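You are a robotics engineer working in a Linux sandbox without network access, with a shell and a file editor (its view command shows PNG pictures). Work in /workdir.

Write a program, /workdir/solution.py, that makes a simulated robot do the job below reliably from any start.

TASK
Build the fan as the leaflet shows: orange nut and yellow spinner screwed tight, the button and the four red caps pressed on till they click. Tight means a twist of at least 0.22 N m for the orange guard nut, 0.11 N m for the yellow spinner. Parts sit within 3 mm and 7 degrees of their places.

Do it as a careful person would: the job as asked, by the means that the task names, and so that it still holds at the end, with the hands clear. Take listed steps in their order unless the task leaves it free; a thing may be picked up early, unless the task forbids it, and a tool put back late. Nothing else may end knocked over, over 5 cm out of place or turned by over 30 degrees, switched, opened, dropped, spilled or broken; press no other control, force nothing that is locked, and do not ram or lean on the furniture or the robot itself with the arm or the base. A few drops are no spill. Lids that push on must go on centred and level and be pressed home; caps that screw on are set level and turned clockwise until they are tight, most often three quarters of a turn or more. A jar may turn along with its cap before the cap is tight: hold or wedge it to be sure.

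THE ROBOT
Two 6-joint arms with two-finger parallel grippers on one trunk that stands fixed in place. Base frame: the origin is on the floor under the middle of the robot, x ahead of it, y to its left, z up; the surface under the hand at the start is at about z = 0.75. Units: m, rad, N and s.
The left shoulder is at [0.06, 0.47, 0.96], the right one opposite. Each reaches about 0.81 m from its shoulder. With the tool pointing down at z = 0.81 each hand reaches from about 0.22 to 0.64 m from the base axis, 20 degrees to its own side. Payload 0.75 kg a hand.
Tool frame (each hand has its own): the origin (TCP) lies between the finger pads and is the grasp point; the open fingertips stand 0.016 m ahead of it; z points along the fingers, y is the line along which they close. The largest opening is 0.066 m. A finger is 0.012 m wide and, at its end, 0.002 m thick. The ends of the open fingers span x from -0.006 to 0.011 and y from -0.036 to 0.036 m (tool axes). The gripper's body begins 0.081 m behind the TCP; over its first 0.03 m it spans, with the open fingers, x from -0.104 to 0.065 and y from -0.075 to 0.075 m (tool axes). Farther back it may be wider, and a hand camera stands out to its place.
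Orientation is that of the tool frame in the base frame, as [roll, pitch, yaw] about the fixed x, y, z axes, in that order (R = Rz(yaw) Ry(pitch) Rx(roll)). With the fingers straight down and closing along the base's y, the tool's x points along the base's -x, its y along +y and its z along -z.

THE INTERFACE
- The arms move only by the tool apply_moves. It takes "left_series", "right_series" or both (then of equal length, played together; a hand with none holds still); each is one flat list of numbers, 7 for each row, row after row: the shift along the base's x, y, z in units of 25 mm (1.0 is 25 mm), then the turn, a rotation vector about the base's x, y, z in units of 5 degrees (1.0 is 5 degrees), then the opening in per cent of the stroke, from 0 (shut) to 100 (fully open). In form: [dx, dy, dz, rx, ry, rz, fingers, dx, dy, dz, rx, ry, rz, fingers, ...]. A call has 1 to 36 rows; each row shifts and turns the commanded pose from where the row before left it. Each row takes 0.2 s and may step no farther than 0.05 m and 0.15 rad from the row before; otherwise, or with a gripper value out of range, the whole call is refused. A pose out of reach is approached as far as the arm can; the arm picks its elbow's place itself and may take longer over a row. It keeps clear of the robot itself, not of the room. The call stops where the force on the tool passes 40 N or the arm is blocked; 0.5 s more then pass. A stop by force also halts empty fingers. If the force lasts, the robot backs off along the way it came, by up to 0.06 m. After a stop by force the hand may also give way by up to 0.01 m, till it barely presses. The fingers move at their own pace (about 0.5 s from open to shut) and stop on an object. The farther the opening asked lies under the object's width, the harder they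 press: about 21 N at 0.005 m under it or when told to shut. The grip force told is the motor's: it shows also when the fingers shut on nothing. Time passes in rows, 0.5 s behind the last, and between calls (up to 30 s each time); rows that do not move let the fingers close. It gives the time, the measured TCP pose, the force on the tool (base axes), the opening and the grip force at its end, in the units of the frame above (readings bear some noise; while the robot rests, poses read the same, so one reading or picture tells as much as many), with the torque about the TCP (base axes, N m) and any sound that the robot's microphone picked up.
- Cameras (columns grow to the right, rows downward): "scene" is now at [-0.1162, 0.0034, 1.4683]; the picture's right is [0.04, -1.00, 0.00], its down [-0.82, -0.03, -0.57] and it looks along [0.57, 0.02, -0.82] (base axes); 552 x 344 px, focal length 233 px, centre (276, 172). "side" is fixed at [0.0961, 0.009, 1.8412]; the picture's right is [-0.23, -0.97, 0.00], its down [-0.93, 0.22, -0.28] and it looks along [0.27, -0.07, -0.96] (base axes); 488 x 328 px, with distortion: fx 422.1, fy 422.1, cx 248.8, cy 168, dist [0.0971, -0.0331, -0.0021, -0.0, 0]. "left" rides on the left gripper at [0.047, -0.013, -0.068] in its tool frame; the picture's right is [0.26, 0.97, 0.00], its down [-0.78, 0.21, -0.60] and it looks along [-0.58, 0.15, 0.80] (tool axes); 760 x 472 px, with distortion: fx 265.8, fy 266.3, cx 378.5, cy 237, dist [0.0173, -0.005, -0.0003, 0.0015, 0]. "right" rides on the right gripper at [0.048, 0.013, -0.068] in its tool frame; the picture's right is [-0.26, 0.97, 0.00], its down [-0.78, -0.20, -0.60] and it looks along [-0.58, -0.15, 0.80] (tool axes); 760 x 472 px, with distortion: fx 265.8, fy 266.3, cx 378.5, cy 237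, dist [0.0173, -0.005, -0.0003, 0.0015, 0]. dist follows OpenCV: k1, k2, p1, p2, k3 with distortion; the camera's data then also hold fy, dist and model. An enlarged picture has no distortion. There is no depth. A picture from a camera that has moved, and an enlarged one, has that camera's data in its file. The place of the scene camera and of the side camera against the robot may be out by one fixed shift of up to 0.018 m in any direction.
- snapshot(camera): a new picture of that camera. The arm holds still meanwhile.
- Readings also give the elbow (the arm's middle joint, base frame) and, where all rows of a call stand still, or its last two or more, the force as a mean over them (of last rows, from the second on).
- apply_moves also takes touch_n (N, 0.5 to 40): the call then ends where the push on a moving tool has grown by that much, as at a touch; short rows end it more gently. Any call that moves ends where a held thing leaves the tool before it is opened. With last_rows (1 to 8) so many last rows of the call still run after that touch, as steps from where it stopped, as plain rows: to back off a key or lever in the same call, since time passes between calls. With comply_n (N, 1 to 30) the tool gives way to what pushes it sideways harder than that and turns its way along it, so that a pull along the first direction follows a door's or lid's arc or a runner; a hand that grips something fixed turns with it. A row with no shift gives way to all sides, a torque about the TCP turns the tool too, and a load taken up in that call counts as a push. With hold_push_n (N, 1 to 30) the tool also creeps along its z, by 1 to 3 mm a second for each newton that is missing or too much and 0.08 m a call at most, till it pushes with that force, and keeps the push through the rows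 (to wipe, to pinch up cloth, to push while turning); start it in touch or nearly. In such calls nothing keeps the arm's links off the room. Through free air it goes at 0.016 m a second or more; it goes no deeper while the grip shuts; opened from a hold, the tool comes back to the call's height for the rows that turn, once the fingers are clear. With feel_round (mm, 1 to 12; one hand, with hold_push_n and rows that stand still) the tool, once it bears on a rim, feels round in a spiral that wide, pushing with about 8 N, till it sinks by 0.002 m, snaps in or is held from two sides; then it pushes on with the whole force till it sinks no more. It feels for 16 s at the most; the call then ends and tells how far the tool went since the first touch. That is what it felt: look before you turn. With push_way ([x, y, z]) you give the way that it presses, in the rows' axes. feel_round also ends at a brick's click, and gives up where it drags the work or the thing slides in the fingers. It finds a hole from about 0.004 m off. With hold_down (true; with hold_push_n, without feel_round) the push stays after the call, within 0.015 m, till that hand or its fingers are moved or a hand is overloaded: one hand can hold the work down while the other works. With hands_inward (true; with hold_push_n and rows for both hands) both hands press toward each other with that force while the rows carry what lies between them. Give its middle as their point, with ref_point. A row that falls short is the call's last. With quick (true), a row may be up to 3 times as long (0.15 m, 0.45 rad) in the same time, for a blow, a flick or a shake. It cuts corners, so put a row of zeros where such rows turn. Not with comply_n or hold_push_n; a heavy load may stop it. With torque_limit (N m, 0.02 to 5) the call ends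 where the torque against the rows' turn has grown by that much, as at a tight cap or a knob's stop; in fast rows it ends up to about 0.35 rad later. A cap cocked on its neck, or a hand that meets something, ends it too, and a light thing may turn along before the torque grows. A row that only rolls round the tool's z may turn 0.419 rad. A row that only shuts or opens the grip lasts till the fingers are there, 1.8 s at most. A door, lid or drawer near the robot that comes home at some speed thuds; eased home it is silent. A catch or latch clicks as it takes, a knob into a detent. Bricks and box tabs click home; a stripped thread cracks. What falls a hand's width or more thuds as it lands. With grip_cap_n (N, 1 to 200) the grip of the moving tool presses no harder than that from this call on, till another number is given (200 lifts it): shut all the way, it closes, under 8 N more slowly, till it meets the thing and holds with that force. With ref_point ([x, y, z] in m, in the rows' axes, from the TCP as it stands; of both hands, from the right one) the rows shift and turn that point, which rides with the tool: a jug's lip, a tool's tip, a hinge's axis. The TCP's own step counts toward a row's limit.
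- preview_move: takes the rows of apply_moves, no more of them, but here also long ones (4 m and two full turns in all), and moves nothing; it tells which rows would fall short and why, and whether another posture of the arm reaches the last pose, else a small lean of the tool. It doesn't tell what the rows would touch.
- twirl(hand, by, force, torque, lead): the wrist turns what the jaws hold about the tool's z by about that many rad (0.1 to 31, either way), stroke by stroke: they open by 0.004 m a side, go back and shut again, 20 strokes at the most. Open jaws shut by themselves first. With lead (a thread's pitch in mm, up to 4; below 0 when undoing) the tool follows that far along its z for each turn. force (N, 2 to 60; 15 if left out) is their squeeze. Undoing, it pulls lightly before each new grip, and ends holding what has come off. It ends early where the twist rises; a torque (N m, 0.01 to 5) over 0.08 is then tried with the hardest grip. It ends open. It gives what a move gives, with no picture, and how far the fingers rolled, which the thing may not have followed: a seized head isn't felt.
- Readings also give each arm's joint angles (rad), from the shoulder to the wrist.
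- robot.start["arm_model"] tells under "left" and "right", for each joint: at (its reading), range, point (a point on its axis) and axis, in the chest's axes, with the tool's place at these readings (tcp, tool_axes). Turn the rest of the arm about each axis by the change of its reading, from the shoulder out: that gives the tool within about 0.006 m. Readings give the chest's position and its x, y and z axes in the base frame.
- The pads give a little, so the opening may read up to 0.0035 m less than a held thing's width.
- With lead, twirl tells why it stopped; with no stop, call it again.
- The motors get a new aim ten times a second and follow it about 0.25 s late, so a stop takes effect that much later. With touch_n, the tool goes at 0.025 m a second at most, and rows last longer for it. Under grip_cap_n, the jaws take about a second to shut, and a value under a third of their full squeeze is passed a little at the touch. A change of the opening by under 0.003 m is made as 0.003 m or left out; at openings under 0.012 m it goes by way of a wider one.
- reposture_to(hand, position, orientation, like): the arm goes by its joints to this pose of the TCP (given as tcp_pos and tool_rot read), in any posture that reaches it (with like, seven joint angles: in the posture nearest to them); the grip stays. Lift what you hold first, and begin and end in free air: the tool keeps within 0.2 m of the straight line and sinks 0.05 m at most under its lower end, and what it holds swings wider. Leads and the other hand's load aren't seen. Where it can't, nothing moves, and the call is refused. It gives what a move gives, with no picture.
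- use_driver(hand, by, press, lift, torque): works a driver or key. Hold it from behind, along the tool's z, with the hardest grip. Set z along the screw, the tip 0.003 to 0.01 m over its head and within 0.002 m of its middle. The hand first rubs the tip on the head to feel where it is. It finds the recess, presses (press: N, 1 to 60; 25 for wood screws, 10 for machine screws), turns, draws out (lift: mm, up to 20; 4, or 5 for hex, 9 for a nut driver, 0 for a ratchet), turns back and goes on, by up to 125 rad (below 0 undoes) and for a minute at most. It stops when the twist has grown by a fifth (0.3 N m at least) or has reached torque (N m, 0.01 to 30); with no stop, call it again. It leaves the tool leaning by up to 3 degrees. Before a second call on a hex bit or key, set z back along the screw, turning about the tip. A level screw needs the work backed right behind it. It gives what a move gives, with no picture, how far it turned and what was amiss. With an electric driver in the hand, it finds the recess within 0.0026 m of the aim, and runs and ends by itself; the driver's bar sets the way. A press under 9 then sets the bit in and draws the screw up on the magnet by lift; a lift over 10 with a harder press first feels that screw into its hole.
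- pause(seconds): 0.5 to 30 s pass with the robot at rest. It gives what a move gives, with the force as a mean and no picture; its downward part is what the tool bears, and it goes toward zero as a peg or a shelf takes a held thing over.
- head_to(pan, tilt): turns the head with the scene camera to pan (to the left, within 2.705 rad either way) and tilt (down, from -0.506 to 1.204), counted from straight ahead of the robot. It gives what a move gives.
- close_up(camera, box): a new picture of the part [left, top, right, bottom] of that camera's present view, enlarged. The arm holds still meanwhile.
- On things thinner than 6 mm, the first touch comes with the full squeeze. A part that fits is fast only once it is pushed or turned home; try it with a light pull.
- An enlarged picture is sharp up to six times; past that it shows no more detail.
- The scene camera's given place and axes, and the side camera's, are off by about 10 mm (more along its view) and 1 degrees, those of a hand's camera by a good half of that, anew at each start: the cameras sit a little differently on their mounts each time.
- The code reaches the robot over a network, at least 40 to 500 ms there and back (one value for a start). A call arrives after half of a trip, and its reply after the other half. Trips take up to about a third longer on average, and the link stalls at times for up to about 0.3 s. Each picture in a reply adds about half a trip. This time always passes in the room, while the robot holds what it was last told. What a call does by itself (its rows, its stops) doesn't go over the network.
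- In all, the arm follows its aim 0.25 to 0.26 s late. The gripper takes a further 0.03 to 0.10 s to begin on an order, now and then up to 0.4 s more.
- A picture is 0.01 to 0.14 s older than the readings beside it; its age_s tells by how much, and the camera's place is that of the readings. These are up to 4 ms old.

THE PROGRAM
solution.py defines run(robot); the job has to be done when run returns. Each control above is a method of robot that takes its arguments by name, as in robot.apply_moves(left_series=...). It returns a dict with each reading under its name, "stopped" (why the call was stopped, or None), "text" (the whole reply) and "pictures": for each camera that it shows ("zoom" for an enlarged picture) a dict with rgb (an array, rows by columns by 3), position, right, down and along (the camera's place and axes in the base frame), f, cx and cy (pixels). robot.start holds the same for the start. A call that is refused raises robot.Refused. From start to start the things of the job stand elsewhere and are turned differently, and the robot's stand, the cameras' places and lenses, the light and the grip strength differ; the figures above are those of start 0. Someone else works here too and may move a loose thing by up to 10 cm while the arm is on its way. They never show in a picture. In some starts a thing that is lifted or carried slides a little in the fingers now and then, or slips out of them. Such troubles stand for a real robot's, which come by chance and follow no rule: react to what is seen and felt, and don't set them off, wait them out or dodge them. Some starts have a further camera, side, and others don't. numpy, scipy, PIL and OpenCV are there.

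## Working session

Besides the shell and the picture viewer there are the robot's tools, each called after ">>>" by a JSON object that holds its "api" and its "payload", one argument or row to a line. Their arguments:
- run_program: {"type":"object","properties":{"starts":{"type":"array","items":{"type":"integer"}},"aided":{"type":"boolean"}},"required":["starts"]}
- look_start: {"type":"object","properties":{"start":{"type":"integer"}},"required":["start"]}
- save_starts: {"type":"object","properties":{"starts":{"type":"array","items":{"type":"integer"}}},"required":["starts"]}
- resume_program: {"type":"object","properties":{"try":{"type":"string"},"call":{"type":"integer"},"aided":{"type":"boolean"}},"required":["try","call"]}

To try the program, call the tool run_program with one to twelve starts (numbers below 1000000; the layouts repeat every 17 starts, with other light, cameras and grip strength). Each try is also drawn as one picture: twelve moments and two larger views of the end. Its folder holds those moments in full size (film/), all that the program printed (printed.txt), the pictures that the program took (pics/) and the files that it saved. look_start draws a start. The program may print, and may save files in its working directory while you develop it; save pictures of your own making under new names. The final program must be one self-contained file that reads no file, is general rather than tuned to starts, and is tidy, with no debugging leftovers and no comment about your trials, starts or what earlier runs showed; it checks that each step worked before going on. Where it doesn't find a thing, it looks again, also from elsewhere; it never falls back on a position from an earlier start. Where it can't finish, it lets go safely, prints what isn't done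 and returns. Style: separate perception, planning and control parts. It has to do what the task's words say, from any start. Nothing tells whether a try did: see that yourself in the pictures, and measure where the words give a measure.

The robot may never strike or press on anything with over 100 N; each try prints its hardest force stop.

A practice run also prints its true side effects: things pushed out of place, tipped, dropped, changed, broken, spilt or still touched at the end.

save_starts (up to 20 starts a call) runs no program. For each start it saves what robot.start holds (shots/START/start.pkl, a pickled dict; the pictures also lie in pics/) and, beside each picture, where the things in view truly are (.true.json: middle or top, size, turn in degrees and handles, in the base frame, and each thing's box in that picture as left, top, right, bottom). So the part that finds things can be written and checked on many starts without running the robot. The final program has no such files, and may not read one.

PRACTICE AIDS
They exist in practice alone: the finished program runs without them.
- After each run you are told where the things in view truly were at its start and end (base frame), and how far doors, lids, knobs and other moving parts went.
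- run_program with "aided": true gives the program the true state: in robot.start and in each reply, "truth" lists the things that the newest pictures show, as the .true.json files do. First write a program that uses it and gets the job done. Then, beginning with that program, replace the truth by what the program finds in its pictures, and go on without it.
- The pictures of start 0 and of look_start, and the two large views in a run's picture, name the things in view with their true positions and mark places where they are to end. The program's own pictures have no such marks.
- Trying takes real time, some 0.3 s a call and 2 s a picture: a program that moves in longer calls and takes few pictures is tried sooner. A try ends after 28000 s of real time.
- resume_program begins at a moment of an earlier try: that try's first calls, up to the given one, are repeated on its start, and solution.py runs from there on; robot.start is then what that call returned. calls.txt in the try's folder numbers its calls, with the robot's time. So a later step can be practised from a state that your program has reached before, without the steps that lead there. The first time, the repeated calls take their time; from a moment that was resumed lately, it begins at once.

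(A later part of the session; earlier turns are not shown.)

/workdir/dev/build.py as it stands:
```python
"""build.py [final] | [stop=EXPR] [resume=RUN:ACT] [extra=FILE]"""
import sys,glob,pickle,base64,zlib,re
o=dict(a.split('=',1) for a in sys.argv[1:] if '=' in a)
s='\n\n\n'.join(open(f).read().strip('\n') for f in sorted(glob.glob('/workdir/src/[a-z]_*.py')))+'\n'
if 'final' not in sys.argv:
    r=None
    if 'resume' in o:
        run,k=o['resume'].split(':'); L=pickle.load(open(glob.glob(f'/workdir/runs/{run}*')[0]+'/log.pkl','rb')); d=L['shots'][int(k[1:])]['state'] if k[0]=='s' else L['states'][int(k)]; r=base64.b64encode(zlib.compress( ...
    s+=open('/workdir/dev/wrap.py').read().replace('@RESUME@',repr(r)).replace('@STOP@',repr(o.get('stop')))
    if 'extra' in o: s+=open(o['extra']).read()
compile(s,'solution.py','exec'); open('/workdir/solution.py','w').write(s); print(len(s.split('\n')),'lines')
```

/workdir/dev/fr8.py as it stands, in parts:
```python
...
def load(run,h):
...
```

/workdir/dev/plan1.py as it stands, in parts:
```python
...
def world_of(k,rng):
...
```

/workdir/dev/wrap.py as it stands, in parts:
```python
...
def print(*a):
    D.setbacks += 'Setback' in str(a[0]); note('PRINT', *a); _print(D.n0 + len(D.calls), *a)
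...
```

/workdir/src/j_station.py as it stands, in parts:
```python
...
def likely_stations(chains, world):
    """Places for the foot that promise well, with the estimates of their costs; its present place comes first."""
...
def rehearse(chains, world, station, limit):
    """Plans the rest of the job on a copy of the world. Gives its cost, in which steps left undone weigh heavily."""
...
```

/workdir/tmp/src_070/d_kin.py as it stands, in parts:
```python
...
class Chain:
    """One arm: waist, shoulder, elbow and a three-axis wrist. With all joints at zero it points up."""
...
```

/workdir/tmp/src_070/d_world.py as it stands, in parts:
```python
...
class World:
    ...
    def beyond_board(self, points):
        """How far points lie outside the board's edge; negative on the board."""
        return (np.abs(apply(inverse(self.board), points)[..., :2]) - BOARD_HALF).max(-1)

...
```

```bash
cd /workdir; cat src/h_room.py src/l_crew.py
```

```text
# ======================================================================================
# Planning: room for the hand, and routes
# ======================================================================================

AMPLE = 25 * MM             # more room than this is of no further use
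GRAZE = 1 * MM              # how far the shapes' margins allow a thing to reach into the hand
FOREARM_RADIUS = 45 * MM
# A finger's sections from the palm to the tip: z, least and greatest x, and thickness.
FINGER_SECTIONS = np.array([(-81, -24, 26, 52), (-38, -21, 24, 46), (-24, -16, 16.4, 19.7), (16, -3, 9.5, 2.5)]) * MM
# The low and high corners of the camera and of the gripper's body, with y folded to its size.
HAND_BOXES = np.array([[(26, 0, -90), (72, 38, -52)], [(-104, 0, -200), (65, 75, -81)]]) * MM
HAND_CLOUD = np.vstack([cloud_of(finger_mesh(50 * MM), spacing=10 * MM)] + [
    np.stack(np.meshgrid(*np.linspace([low[0], -high[1], low[2]], high, 8).T), -1).reshape(-1, 3)
    for low, high in HAND_BOXES])


def surroundings(board):
    """Points on what stands around the board: the leaflet and the tub behind it, the furniture beside the table."""
    rise, y = np.meshgrid(np.arange(0, 0.28, 0.02), np.arange(-0.6, 0.6, 0.02))
    behind = np.stack([BOARD_HALF[0] + 0.03 + 0.5 * rise, y, rise], -1).reshape(-1, 3)
    rise, x = np.meshgrid(np.arange(0, 0.13, 0.02), np.arange(-0.1, 0.3, 0.02))
    beside = np.stack([x, np.full_like(x, BOARD_HALF[1] + 0.18), rise], -1).reshape(-1, 3)
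    return apply(board, np.vstack([behind, beside, beside * [1, -1, 1]]))


class Obstacles:
    """Everything that a hand has to keep clear of."""

    def __init__(self, world, walls=True):
        self.world = world
        self.tree = cKDTree(np.vstack([world.cloud()] + [surroundings(world.board)] * walls))
        self.high = self.tree.data[self.tree.data[:, 2] > BOARD_TOP + 0.07][::3]

    def hand_room(self, tool, opening, cloud=None):
        """The least distance from the hand to a thing; negative if that reaches into the hand."""
        to_tool = inverse(tool)
        x, y, z = to_tool[:3, :3] @ (self.tree.data if cloud is None else cloud).T + to_tool[:3, 3:]
        depth, back, front, thickness = FINGER_SECTIONS.T
        y = np.abs(y)
        by_body = (z < HAND_BOXES[0, 1, 2] + AMPLE) & (y < 0.1) & (np.abs(x) < 0.13)
        by_fingers = (z < depth[-1] + AMPLE) & (y < 0.11) & (np.abs(x) < 0.05)
        body = np.array([x[by_body], y[by_body], z[by_body]])
        x, y, z = x[by_fingers], y[by_fingers] - opening / 2, z[by_fingers]
        fingers = [np.maximum(np.interp(z, depth, back) - x, x - np.interp(z, depth, front)),
                   np.maximum(-y, y - np.interp(z, depth, thickness)), z - depth[-1]]
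        outside = np.hstack([fingers] + [np.maximum(low - body, body - high) for low, high in HAND_BOXES[..., None]])
        return float(np.sqrt((np.maximum(outside, 0) ** 2).sum(0).min(initial=AMPLE ** 2)) or outside.max(0).min())

    def floor_room(self, tool, opening):
        """How high the fingertips, or with a margin the rest of the hand, are above the board or the table."""
        depth, back, front, _ = FINGER_SECTIONS[-1]
        tips = [(x, y, depth) for x in (back, front) for y in (-opening / 2, opening / 2)]
        corners = [(x, y, high[2]) for low, high in HAND_BOXES for x in (low[0], high[0]) for y in (-high[1], high[1])]
        points = apply(tool, tips + corners)
        return float((points[:, 2] - self.world.floor(points) - np.repeat([0, 5 * MM], [4, 8])).min())

    def forearm_room(self, chain, tool):
        elbow, wrist = chain.joints(chain.solve(tool))
        points, bone = self.high - elbow, wrist - elbow
        aside = points - np.outer(np.clip(points @ bone / (bone @ bone), 0, 1), bone)
        return float(np.linalg.norm(aside, axis=1).min(initial=np.inf) - FOREARM_RADIUS)

    def room(self, chain, tool, opening, load=None):
        """The least room for an arm and for a load, given as points in the tool frame."""
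        rooms = [max(self.hand_room(tool, opening), 0), self.floor_room(tool, opening), self.forearm_room(chain, tool),
                 deck_room(tool) + 5 * MM]
        if load is not None:
            points = apply(tool, load)
            rooms += [self.tree.query(points, distance_upper_bound=AMPLE)[0].min(), points[:, 2].min() - BOARD_TOP]
        return min(rooms)

    def crowding(self, tool, opening, chain=None):
        """A cost for a hand that works at a pose; high where it may graze a thing, infinite where it does not fit."""
        if self.floor_room(tool, opening) < 0.5 * MM or chain and self.forearm_room(chain, tool) < 10 * MM:
            return np.inf
        room = self.hand_room(tool, opening)
        if room > -GRAZE and tool[2, 3] < BOARD_TOP + 0.07:     # the way down may lead past something that overhangs
            above = min(self.hand_room(lifted(tool, height), opening, self.high) for height in (0.035, 0.07, 0.11))
            room = min(room, above / 2 - 3 * MM)
        return 3 * shortfall(room, 7 * MM) ** 2 + 8 * shortfall(room + GRAZE, 2.5 * MM) if room > -GRAZE else np.inf


def rows_for(chain, start, end, speed):
    """How many rows a move between joint angles needs at a speed, 1 being the briskest."""
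    step, turn = difference(chain.forward(end), chain.forward(start)), np.abs(end - start)
    return int(np.ceil(max(length(step[:3]) / 0.03, turn[:3].max() / 0.06, turn[3:].max() / 0.1,
                           length(step[3:]) / 0.11, 1e-3) / speed))


def line(chain, start, target, speed):
    """Joint angles along a straight line from joint angles to a pose."""
    tool = chain.forward(start)
    step, count = difference(target, tool), rows_for(chain, start, chain.solve(target), speed)
    return [chain.solve(nudged(tool, step * k / count)) for k in range(1, count + 1)]


def arc(chain, start, target, speed):
    """Joint angles that change evenly from joint angles to those of a pose, gently at both ends."""
    end = chain.solve(target)
    count = rows_for(chain, start, end, speed) + 1
    while True:
        shares = np.interp(np.arange(count + 1), [0, 1, max(count - 1, 1), count], [0, 0.5, count - 1.4, count - 0.9])
        path = start + np.outer(shares / shares[-1], end - start)
        poses = [chain.forward(q) for q in path]
        steps = np.array([difference(a, b) for a, b in zip(poses, poses[1:])])
        if np.linalg.norm(steps[:, 3:], axis=1).max() < 0.125 and np.linalg.norm(steps[:, :3], axis=1).max() < 0.036:
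            return list(path[1:])
        count += 2


def plan_route(chain, start, target, obstacles, opening, load=None, speed=1.0):
    """Joint angles from joint angles to a pose, over whatever is in the way; None if there is no way."""
    ends = [chain.forward(start), target]
    end_rooms = [obstacles.room(chain, end, opening, load) - 2 * MM for end in ends]

    def clear(angles, margin):
        tool = chain.forward(angles)
        near_ends = [room + 20 * (margin - 6 * MM) * length(tool[:3, 3] - end[:3, 3]) for room, end in zip(end_rooms, ends)]
        return obstacles.room(chain, tool, opening, load) >= min(margin, *near_ends)

    heights = np.arange(min(end[2, 3] for end in ends), 1.16, 0.025)
    for margin, height in itertools.product((20 * MM, 12 * MM, 6 * MM), heights):
        first, last = (chain.drawn_in(lifted(end, height - end[2, 3])) if end[2, 3] < height else None for end in ends)
        path = [start]
        if first is not None:
            path += line(chain, start, first, 0.7 * speed)
            path += path[-1:]
        path += arc(chain, path[-1], target if last is None else last, speed)
        if last is not None:
            path += path[-1:] + line(chain, path[-1], target, 0.7 * speed)
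        if all(clear(b, margin) and clear((a + b) / 2, margin) for a, b in zip(path, path[1:])):
            return path[1:]
    return None

# ======================================================================================
# Control: looking about
# ======================================================================================

HEAD_TILT = 0.96
PARKED = {"left": pose([0.28, 0.5, 1.04], facing(0)), "right": pose([0.28, -0.5, 1.04], facing(0))}
# Views of a landmark: the hand's heading against the arm's, its lean, how far short it stops, and its height.
FOOT_VIEWS = [(0, 0, 0.12, 0.99), (1.3, 0, 0.12, 0.99), (-1.3, 0, 0.12, 0.99), (0, 0.5, 0.14, 0.98)]
GUARD_VIEWS = [(0, 0.4, 0.18, 0.92), (1.3, 0, 0.1, 0.92), (2.5, 0, 0.1, 0.92), (-1.3, 0, 0.1, 0.92),
               (-2.5, 0, 0.1, 0.92)]
FAN_VIEWS = [(0, 0.1, 0.03, 1.03), (1.3, 0.1, 0.03, 1.03), (-1.3, 0.1, 0.03, 1.03)]
SWEEP_VIEWS = [(0, 0.25, 0.14, 1.0), (1.2, 0.1, 0.1, 1.0), (-1.2, 0.1, 0.1, 1.0)]


def viewpoint(chain, point, turn, tilt, short, height):
    yaw = heading(point - chain.shoulder) + turn
    return chain.drawn_in(pose(np.r_[(point - short * level(yaw))[:2], height], facing(yaw, tilt)), 15 * MM)


def around(kind, place, margin=12 * MM):
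    """Points that frame a part in a picture."""
    outline = circle(kind.radius + margin, 8)
    return apply(place, np.vstack([np.c_[outline, np.full(8, z)] for z in (-margin, kind.height + margin)]))


class Crew:
    """The arms and cameras, and what they have found out about the work place."""

    def __init__(self, robot):
        self.link = Link(robot)
        self.arms = {side: Arm(self.link, side) for side in PARKED}
        self.chains = {side: arm.chain for side, arm in self.arms.items()}
        self.scene = self.world = None

    def shoot(self, camera, lens, subjects=(), opening=None):
        """A wide view, and an enlarged one of each set of points."""
        shot = lens.shot([View(self.link.call("snapshot", camera=camera)["pictures"][camera], lens.gains)], opening)
        for points in subjects:
            box = shot.views[0].box_around(apply(inverse(shot.camera), points))
            if box[2] - box[0] < 0.8 * shot.views[0].size[0]:
                shot.views.append(View(self.link.call("close_up", camera=camera, box=box)["pictures"]["zoom"], lens.gains))
        return shot

    def look(self, arm, *subjects):
        return self.shoot(arm.side, arm.lens, subjects, arm.opening)

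    def overview(self, board):
        """The whole board as the head sees it, enlarged in three tiles."""
        tile = np.array(list(itertools.product((-0.2, 0.25), (-0.19, 0.19), (0, 0.06))))
        return self.shoot("scene", self.scene, [apply(board, tile + [0, y, 0]) for y in (0.33, -0.33, 0)])

    def travel(self, arm, target, opening=None, load=None):
        """Takes a hand through free air, while the other one keeps out of the way."""
        for other in self.arms.values():
            if other is not arm and target is not PARKED[arm.side]:
                self.park(other)
        path = plan_route(arm.chain, arm.angles, target, Obstacles(self.world), max(arm.opening, opening or 0), load,
                          1.0 if load is None else 0.7)
        if path is None:
            arm.chain.failed.append(target)
            raise Setback(f"the {arm.side} hand finds no free way")
        arm.fingers = arm.fingers if opening is None else opening
        arm.follow(path)
        arm.learn_aim()

    def park(self, arm):
        if length(arm.miss(PARKED[arm.side])) > 50 * MM:
            self.travel(arm, PARKED[arm.side])

    def try_viewpoint(self, arm, target):
        """Takes an open hand to a viewpoint, if that can be reached safely."""
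        if not np.isfinite(arm.chain.strain(target)):
            return False
        if Obstacles(self.world).room(arm.chain, target, FULL_OPENING) < 20 * MM:
            return False
        self.travel(arm, target, FULL_OPENING)
        return True

    def bring_eye_to(self, part, axis=None):
        """Takes a hand to where its camera has a part before it from close by, and gives that arm."""
        side, tool = plan_viewpoint(self.chains, self.world, part, axis)
        if side is None:
            raise Setback(f"no hand can be brought to have a close look at the {part.kind.name}")
        self.travel(self.arms[side], tool, FULL_OPENING)
        return self.arms[side]

    def eye_on(self, part):
        """An arm whose camera has a part before it from close by; one is taken there if need be."""
        for arm in self.arms.values():
            ahead = apply(inverse(arm.tool @ arm.lens.mount), middle_of(part.kind, part.place))
            if length(ahead) < 0.24 and angle_between(ahead, UP) < 50 * DEG:
                return arm
        return self.bring_eye_to(part)

    def begin(self):
        """Clears the head's view, finds the board and the large parts and learns the errors of cameras and joints."""
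        for arm in self.arms.values():
            arm.learn_aim()
            arm.fingers = FULL_OPENING
            arm.follow(arc(arm.chain, arm.angles, PARKED[arm.side], 1.0))
        for tilt in (HEAD_TILT, HEAD_TILT - 0.1, HEAD_TILT + 0.1):
            shot = self.first_look(tilt)
            if self.world:
                break
        else:
            raise Setback("the board or the fan's foot is nowhere to be seen")
        landmarks = self.world.parts
        sightings = [sight_landmark(self.scene, shot, part, self.world.without(part).loose, 6 * MM) for part in landmarks]
        for arm in self.arms.values():
            self.calibrate_arm(arm, sightings)
        self.world.loose = [part for part in self.world.loose if not self.world.is_astray(part)]

    def first_look(self, tilt):
        self.link.call("head_to", pan=0.0, tilt=tilt)
        wide = View(self.link.call("snapshot", camera="scene")["pictures"]["scene"])
        self.scene = Lens(wide.told)
        self.scene.gains = white_balance(self.scene.shot([wide]), WORK_PLACE, (0.08, 0.25))
        shot = self.shoot("scene", self.scene)
        board = find_board(shot)
        if board is not None:
            shot = self.overview(board)
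            feet = search(shot, FOOT, board[:3, 3], BOARD_HALF)
            if feet and feet[0][0] > LEAST_SCORE[FOOT]:
                self.world = World(board, Part(FOOT, feet[0][1]), [])
                find_missing(shot, self.world, (REAR, PROPELLER, FRONT), 0.3)
        return shot

    def calibrate_arm(self, arm, sightings):
        """Looks at the large parts from several postures, and at the fingers."""
        world, lens = self.world, arm.lens
        lenses = [self.scene] + [other.lens for other in self.arms.values()]
        guard = min(world.loose or [world.foot],
                    key=lambda part: length(part.place[:3, 3] - arm.chain.shoulder) + (part.kind is PROPELLER))
        views = [(world.foot, view) for view in FOOT_VIEWS] + [(guard, view) for view in GUARD_VIEWS]
        fingers = marks = 0
        for landmark, view in views:
            if not self.try_viewpoint(arm, viewpoint(arm.chain, landmark.place[:3, 3], *view)):
                continue
            if not marks:
                lens.gains = lens.gains * white_balance(self.look(arm), world.board[:3, 3], BOARD_HALF - 0.04, world.parts)
            shot = self.look(arm)
            found = [sight_fingers(lens, shot.views[0], arm.opening, fingers < 2)]
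            found += [sight_landmark(lens, shot, part, [other for other in world.parts if other is not part],
                                     80 * MM if marks < 2 else 10 * MM if marks < 4 else 5 * MM) for part in world.parts]
            fingers, marks = fingers + bool(found[0]), marks + any(found[1:])
            sightings += found
            calibrate(lenses, [sighting for sighting in sightings if sighting])
        arm.open_to(30 * MM)
        tips = self.look(arm, apply(arm.tool, level_grid(np.zeros(3), (0.03, 0.03), 0.03).reshape(-1, 3)))
        sightings.append(sight_fingers(lens, tips.views[-1], arm.opening, False))
        calibrate(lenses, [sighting for sighting in sightings if sighting])
        if marks < 3 or not fingers:
            raise Setback(f"the {arm.side} hand's camera does not show the parts and the fingers well enough")

    def survey(self):
        """Finds the board, the fan and the loose parts afresh, from the head and then from the hands. Gives the shots."""
        world = self.world
        for arm in self.arms.values():
            self.park(arm)
        shot = self.overview(world.board)
        board = find_board(shot)
        world.board = world.board if board is None else board
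        world.loose = [part for part in world.loose if still_there(shot, world, part)]
        fan_found = track_fan(shot, world, 4 * MM) or track_fan(shot, world, 130 * MM)
        if fan_found and world.fan[-1].kind is REAR:        # no nut holds it on its key yet
            track_fan(shot, world.up_to(STEPS[1]), 130 * MM, world.fan[-1:])
        find_missing(shot, world, dict.fromkeys(missing_kinds(world)))
        shots = [shot]
        for view, y in itertools.product(SWEEP_VIEWS, (-0.3, -0.1, 0.1, 0.3)):
            if fan_found and not missing_kinds(world):
                break
            arm = self.arms["left" if y > 0 else "right"]
            if self.try_viewpoint(arm, viewpoint(arm.chain, apply(world.board, [0, y, 0]), *view)):
                shots.append(self.look(arm))
                fan_found = fan_found or track_fan(shots[-1], world, 130 * MM)
                find_missing(shots[-1], world, dict.fromkeys(missing_kinds(world)))
        if not fan_found:
            raise Setback("the fan is nowhere to be seen")
        return shots

    def seek_strays(self, shots):
        """Looks down at the fan from all round, and adds to the world the missing parts that lie on top of something."""
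        world = self.world
        for arm, view in itertools.product(self.arms.values(), FAN_VIEWS):
            if self.try_viewpoint(arm, viewpoint(arm.chain, world.foot.place[:3, 3], *view)):
                shots.append(self.look(arm))
        for kind in dict.fromkeys(missing_kinds(world)):
            place = find_stray(shots, world, kind)
            if place is not None:
                world.loose.append(Part(kind, place))
```

```bash
cd /workdir; python - <<'EOF'
import pickle
L=pickle.load(open('/workdir/runs/069_start62/log.pkl','rb')); last=None
for i,(n,k,r) in list(enumerate(L['calls']))[640:]:
    c=sorted([round(x*1e2) for x in t['centre']] for t in r.get('truth') or [] if t['name']=='red guard cap')
    if c and c!=last: print(i+1,n,c); last=c
EOF
ls runs/069_start62 runs/069_start62/film; cat tmp/plan_b1.txt tmp/plan_b2.txt | cut -c1-60
```

```text
641 apply_moves [[30, -32, 77], [30, -22, 77], [40, -24, 77], [47, -24, 77]]
663 apply_moves [[30, -32, 77], [30, -22, 77], [40, -24, 77], [47, -24, 78]]
664 apply_moves [[30, -32, 77], [30, -22, 77], [40, -24, 77], [47, -24, 81]]
667 apply_moves [[30, -32, 77], [30, -22, 77], [40, -24, 77], [42, -16, 106]]
668 apply_moves [[30, -32, 77], [30, -22, 77], [31, 0, 95], [40, -24, 77]]
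669 snapshot [[30, -32, 77], [30, -22, 77], [31, 0, 95]]
671 apply_moves [[30, -32, 77], [30, -22, 77], [31, -1, 95]]
672 apply_moves [[30, -32, 77], [30, -22, 77], [31, 0, 94]]
673 apply_moves [[30, -32, 77], [30, -22, 77], [31, -1, 94]]
675 apply_moves [[30, -32, 77], [30, -22, 77], [31, -1, 93]]
683 apply_moves [[30, -32, 77], [30, -22, 77], [31, -1, 92]]
691 apply_moves [[30, -32, 77], [30, -22, 77], [31, 0, 91]]
708 apply_moves [[30, -31, 78], [30, -22, 77], [31, 0, 91]]
709 apply_moves [[30, -31, 81], [30, -22, 77], [31, 0, 91]]
712 apply_moves [[27, -14, 95], [30, -22, 77], [31, 0, 91]]
713 snapshot [[27, -14, 95], [30, -22, 77], [31, 0, 91], [40, -24, 77]]
716 apply_moves [[27, -14, 94], [30, -22, 77], [31, 0, 91], [40, -24, 77]]
718 apply_moves [[27, -14, 93], [30, -22, 77], [31, 0, 91], [40, -24, 77]]
723 apply_moves [[27, -14, 92], [30, -22, 77], [31, 0, 91], [40, -24, 77]]
727 apply_moves [[27, -14, 91], [30, -22, 77], [31, 0, 91], [40, -24, 77]]
744 apply_moves [[27, -14, 91], [30, -22, 77], [31, 0, 91], [40, -23, 77]]
745 apply_moves [[27, -14, 91], [30, -22, 77], [31, 0, 91], [40, -24, 78]]
746 apply_moves [[27, -14, 91], [30, -22, 77], [31, 0, 91], [39, -24, 81]]
749 apply_moves [[27, -14, 91], [30, -22, 77], [31, 0, 91], [41, -18, 95]]
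753 apply_moves [[27, -14, 91], [30, -22, 77], [31, 0, 91], [41, -18, 94]]
755 apply_moves [[27, -14, 91], [30, -22, 77], [31, 0, 91], [41, -18, 93]]
760 apply_moves [[27, -14, 91], [30, -22, 77], [31, 0, 91], [41, -18, 92]]
764 apply_moves [[27, -14, 91], [30, -22, 77], [31, 0, 91], [41, -18, 91]]
773 close_up [[27, -14, 91], [30, -22, 77], [31, 0, 91]]
780 apply_moves [[27, -14, 91], [31, -22, 77], [31, 0, 91]]
781 apply_moves [[27, -14, 91], [31, -22, 78], [31, 0, 91]]
782 apply_moves [[27, -14, 91], [30, -22, 81], [31, 0, 91]]
785 apply_moves [[27, -14, 91], [31, 0, 91], [36, -17, 97]]
786 apply_moves [[27, -14, 91], [31, 0, 91], [43, -7, 97]]
787 apply_moves [[27, -14, 91], [31, 0, 91], [44, -4, 95]]
791 apply_moves [[27, -14, 91], [31, 0, 91], [44, -4, 94]]
792 apply_moves [[27, -14, 91], [31, 0, 91], [44, -4, 93]]
797 apply_moves [[27, -14, 91], [31, 0, 91], [44, -4, 94]]
799 apply_moves [[27, -14, 91], [31, 0, 91], [44, -4, 93]]
804 apply_moves [[27, -14, 91], [31, 0, 91], [44, -4, 92]]
808 apply_moves [[28, -14, 91], [31, 0, 91], [45, -4, 91]]
810 apply_moves [[27, -14, 91], [31, 0, 91], [44, -4, 91]]
runs/069_start62:
calls.txt
film
film.png
log.pkl
pics
printed.txt
solution.py
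trace.txt

runs/069_start62/film:
00_0s.png
01_21s.png
02_72s.png
03_115s.png
04_183s.png
05_272s.png
06_344s.png
07_495s.png
08_676s.png
09_837s.png
10_987s.png
11_1142s.png
0 154s S(358,-35 d193 a18 L587 R527) butto:r t-8 c0.2 spinn:
1 59s S(408,85 d141 a-18 L519 R655) cap:l t-58 c7.9->(375,52
2 98s S(408,-66 d261 a36 L639 R533) butto:l t-22 c1.1 cap:l 
3 59s S(422,-58 d166 a-18 L640 R548) butto:l t-8 c0.1 spinn:
4 104s S(387,65 d122 a-36 L521 R627) cap:l t0 c0.2->(505,210
5 72s S(458,-106 d183 a18 L700 R539) butto:r t22 c0.7 cap:r 
6 68s S(372,-70 d117 a0 L624 R507) butto:r t-8 c0.1 spinn:r 
7 239s S(408,-41 d148 a0 L618 R553) cap:r t90 c18.0->(447,-1
8 41s S(458,-96 d166 a18 L692 R546) butto:r t22 c0.6 cap:r t
9 59s S(445,-115 d86 a-18 L701 R523) butto:r t-8 c0.1 nut:r 
10 163s S(408,-71 d222 a18 L643 R529) butto:l t-8 c0.1 cap:r
11 66s S(372,-65 d163 a0 L620 R511) cap:r t0 c0.3->(465,-250
12 63s S(372,54 d223 a-18 L520 R610) butto:l t-8 c0.2 cap:l 
```

View /workdir/runs/069_start62/film.png

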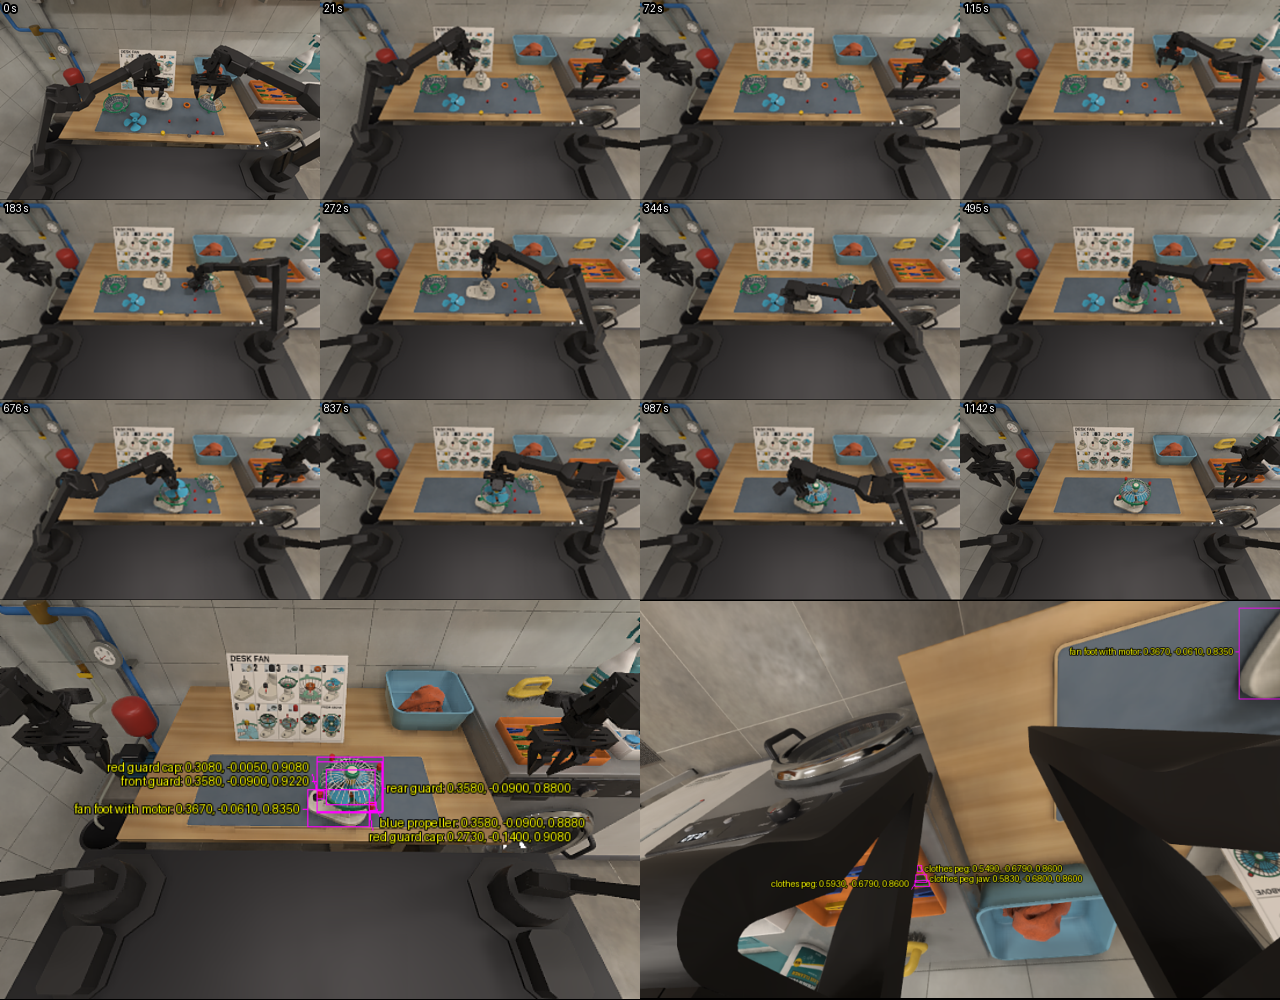

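```bash
cd /workdir; sleep 200; for k in 3 4 6 9 12 13 14 15 16; do grep -h "^$k " tmp/plan_a?.txt tmp/plan_b?.txt | sed 's/->([-0-9,]*)/>/g' | cut -c1-330; done
```

```text
3 77s S(407,-88 d198 a0 L657 R516) butto:l t-8 c0.1 cap:r t0 c1.0> spinn:r t0 c1.1> nut:r t28 c4.1> foot:l t28 c1.2> rear :l t22 c0.8 nut:r t22 c1.4 prope:l t28 c1.6 spinn:r t0 c0.0 front:r t0 c0.7 cap:r t0 c0.0 cap:r t0 c0.1 cap:r t15 c1.6 cap:r t-22 c1.0
3 59s S(422,-58 d166 a-18 L640 R548) butto:l t-8 c0.1 spinn:r t0 c0.5> nut:r t28 c3.8> foot:l t22 c0.8> rear :l t15 c0.4 nut:r t15 c1.0 prope:l t28 c1.1 spinn:r t-8 c0.3 front:r t8 c0.9 cap:r t0 c0.0 cap:r t0 c0.1 cap:r t-22 c2.7 cap:r t-15 c3.7
4 104s S(358,80 d150 a-18 L491 R625) cap:l t0 c0.2> cap:r t58 c6.5> spinn:l t0 c0.3> foot:l t15 c0.3> butto:l t15 c0.4 rear :l t0 c0.0 nut:r t22 c1.1 prope:l t0 c0.0 spinn:l t0 c0.0 front:r t28 c1.9 cap:l t0 c0.1 cap:l t28 c1.8 cap:r t0 c0.1 cap:r t-15 c0.8
4 104s S(387,65 d122 a-36 L521 R627) cap:l t0 c0.2> cap:r t58 c6.6> spinn:l t0 c0.3> foot:l t15 c0.3> butto:r t22 c0.8 rear :l t0 c0.0 nut:r t22 c1.9 prope:l t0 c0.0 spinn:l t0 c0.0 front:r t28 c1.8 cap:l t8 c0.4 cap:l t28 c1.7 cap:r t-8 c0.2 cap:r t-8 c0.3
6 67s S(358,-70 d131 a0 L617 R499) butto:r t-8 c0.1 spinn:r t0 c0.4> foot:r t15 c0.4> rear :l t8 c0.1 nut:r t0 c0.0 prope:l t22 c0.7 spinn:r t-8 c0.2 front:r t0 c0.7 cap:r t0 c0.0 cap:r t-8 c0.2 cap:r t15 c1.0 cap:r t-15 c0.9
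6 68s S(372,-70 d117 a0 L624 R507) butto:r t-8 c0.1 spinn:r t0 c0.4> foot:r t15 c0.4> rear :l t15 c0.2 nut:r t-8 c0.1 prope:l t22 c0.8 spinn:r t-8 c0.2 front:r t0 c0.7 cap:r t0 c0.0 cap:r t-8 c0.2 cap:r t15 c1.3 cap:r t-8 c0.8
9 62s S(358,-100 d141 a0 L644 R475) butto:r t-8 c0.1 spinn:r t0 c0.2> foot:r t15 c0.4> rear :l t-15 c0.6 nut:r t15 c0.2 prope:l t28 c1.2 spinn:r t0 c0.0 front:r t0 c0.7 cap:r t-8 c0.1 cap:r t-8 c0.1 cap:r t8 c0.5 cap:r t-8 c0.2
9 59s S(445,-115 d86 a-18 L701 R523) butto:r t-8 c0.1 nut:r t15 c0.7> foot:r t15 c0.4> rear :l t33 c2.2 nut:r t0 c0.1 prope:r t28 c1.2 spinn:r t28 c1.5 front:r t0 c0.8 cap:r t-8 c0.1 cap:r t-8 c0.1 cap:r t-15 c1.5 cap:r t-8 c0.3
12 59s S(358,54 d235 a-18 L511 R603) butto:l t-8 c0.2 cap:l t0 c0.3> spinn:l t8 c0.6> foot:l t15 c0.3> rear :l t0 c0.0 nut:r t-22 c2.5 prope:l t0 c0.1 spinn:l t0 c0.0 front:r t22 c1.5 cap:r t0 c0.0 cap:r t-8 c0.2 cap:l t0 c0.1 cap:r t-22 c3.9> cap:l t33 c2.6
12 63s S(372,54 d223 a-18 L520 R610) butto:l t-8 c0.2 cap:l t0 c0.3> spinn:l t8 c0.6> foot:l t15 c0.3> rear :l t0 c0.0 nut:r t-28 c2.6 prope:l t0 c0.1 spinn:l t0 c0.0 front:r t22 c1.6 cap:r t0 c0.0 cap:r t-15 c0.4 cap:l t8 c0.1 cap:r t-22 c3.5> cap:l t33 c2.5
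13 77s S(358,-36 d234 a-18 L588 R526) butto:l t-8 c0.3 cap:l t15 c0.5> cap:r t0 c1.3> nut:l t28 c3.1> foot:l t15 c0.3> rear :l t0 c0.0 nut:l t15 c0.4 prope:l t15 c0.4 spinn:l t15 c0.4 front:r t8 c0.9 cap:r t-8 c0.1 cap:r t-15 c0.6 cap:r t-22 c3.5 cap:l t0 c0.0
13 77s S(358,-36 d234 a-18 L588 R526) butto:l t-8 c0.3 cap:l t15 c0.5> cap:r t0 c1.3> nut:l t28 c3.1> foot:l t15 c0.3> rear :l t0 c0.0 nut:l t15 c0.4 prope:l t15 c0.4 spinn:l t15 c0.4 front:r t8 c0.9 cap:r t-8 c0.1 cap:r t-15 c0.6 cap:r t-22 c3.5 cap:l t0 c0.0
14 86s S(358,-11 d176 a-18 L566 R547) butto:l t22 c0.8 spinn:r t0 c0.5> foot:l t8 c0.1> rear :l t0 c0.0 nut:r t22 c0.6 prope:l t8 c0.2 spinn:r t-8 c0.3 front:r t8 c0.9 cap:r t-8 c0.1 cap:r t8 c0.3 cap:r t-22 c2.7 cap:r t-15 c3.6
14 85s S(358,-11 d176 a-18 L566 R547) butto:l t22 c0.8 spinn:r t0 c0.5> foot:l t8 c0.1> rear :l t0 c0.0 nut:r t22 c0.6 prope:l t8 c0.2 spinn:r t-8 c0.3 front:r t8 c0.9 cap:r t-8 c0.1 cap:r t8 c0.3 cap:r t-22 c2.7 cap:r t-15 c3.6
15 90s S(358,-61 d176 a0 L609 R506) butto:r t15 c0.5 spinn:r t-8 c0.5> foot:l t15 c0.4> rear :l t0 c0.1 nut:r t22 c0.7 prope:l t22 c0.7 spinn:r t-8 c0.1 front:r t0 c0.7 cap:r t0 c0.1 cap:r t-8 c0.3 cap:l t-28 c2.3 cap:r t-28 c1.6
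16 74s S(358,-35 d135 a18 L587 R527) butto:l t15 c0.2 cap:l t0 c0.2> spinn:r t0 c0.2> foot:l t22 c0.6> rear :l t0 c0.0 nut:r t22 c1.1 prope:l t15 c0.3 spinn:r t0 c0.1 front:r t8 c0.8 cap:r t0 c0.0 cap:r t-8 c0.2 cap:l t0 c0.1 cap:r t0 c0.4
```

```bash
cd /workdir; cat > dev/plan3.py <<'EOF'
"""plan3.py K... : estimate against rehearsed cost for all likely stations"""
__name__='x'
exec(open('/workdir/dev/plan1.py').read())
for k in map(int,sys.argv[1:]):
    rng=np.random.default_rng(k); W=world_of(k,rng); st=pickle.load(open(f'shots/{k}/start.pkl','rb')); ch={h:Chain(st,h) for h in ('left','right')}
    t=time.time(); ls=likely_stations(ch,W); t1=time.time()-t; out=[]
    for e,S in ls:
        if np.isfinite(e): out.append('(%.0f,%.0f) %.1f/%.1f'%(-W.beyond_board(S[:3,3])*1e3,S[1,3]*1e3,e,rehearse(ch,W,S,100)))
    print(k,'%.0f+%.0fs'%(t1,time.time()-t-t1),' '.join(out),flush=True)
EOF
(python dev/plan3.py 9 3 4 6 12 0 1 2 5 > tmp/plan_c1.txt 2>&1 &  python dev/plan3.py 7 8 10 11 13 14 15 16 > tmp/plan_c2.txt 2>&1 &) ; python dev/build.py 'stop=D.setbacks>=8 or len(D.states)>60'
```

```text
3143 lines
```

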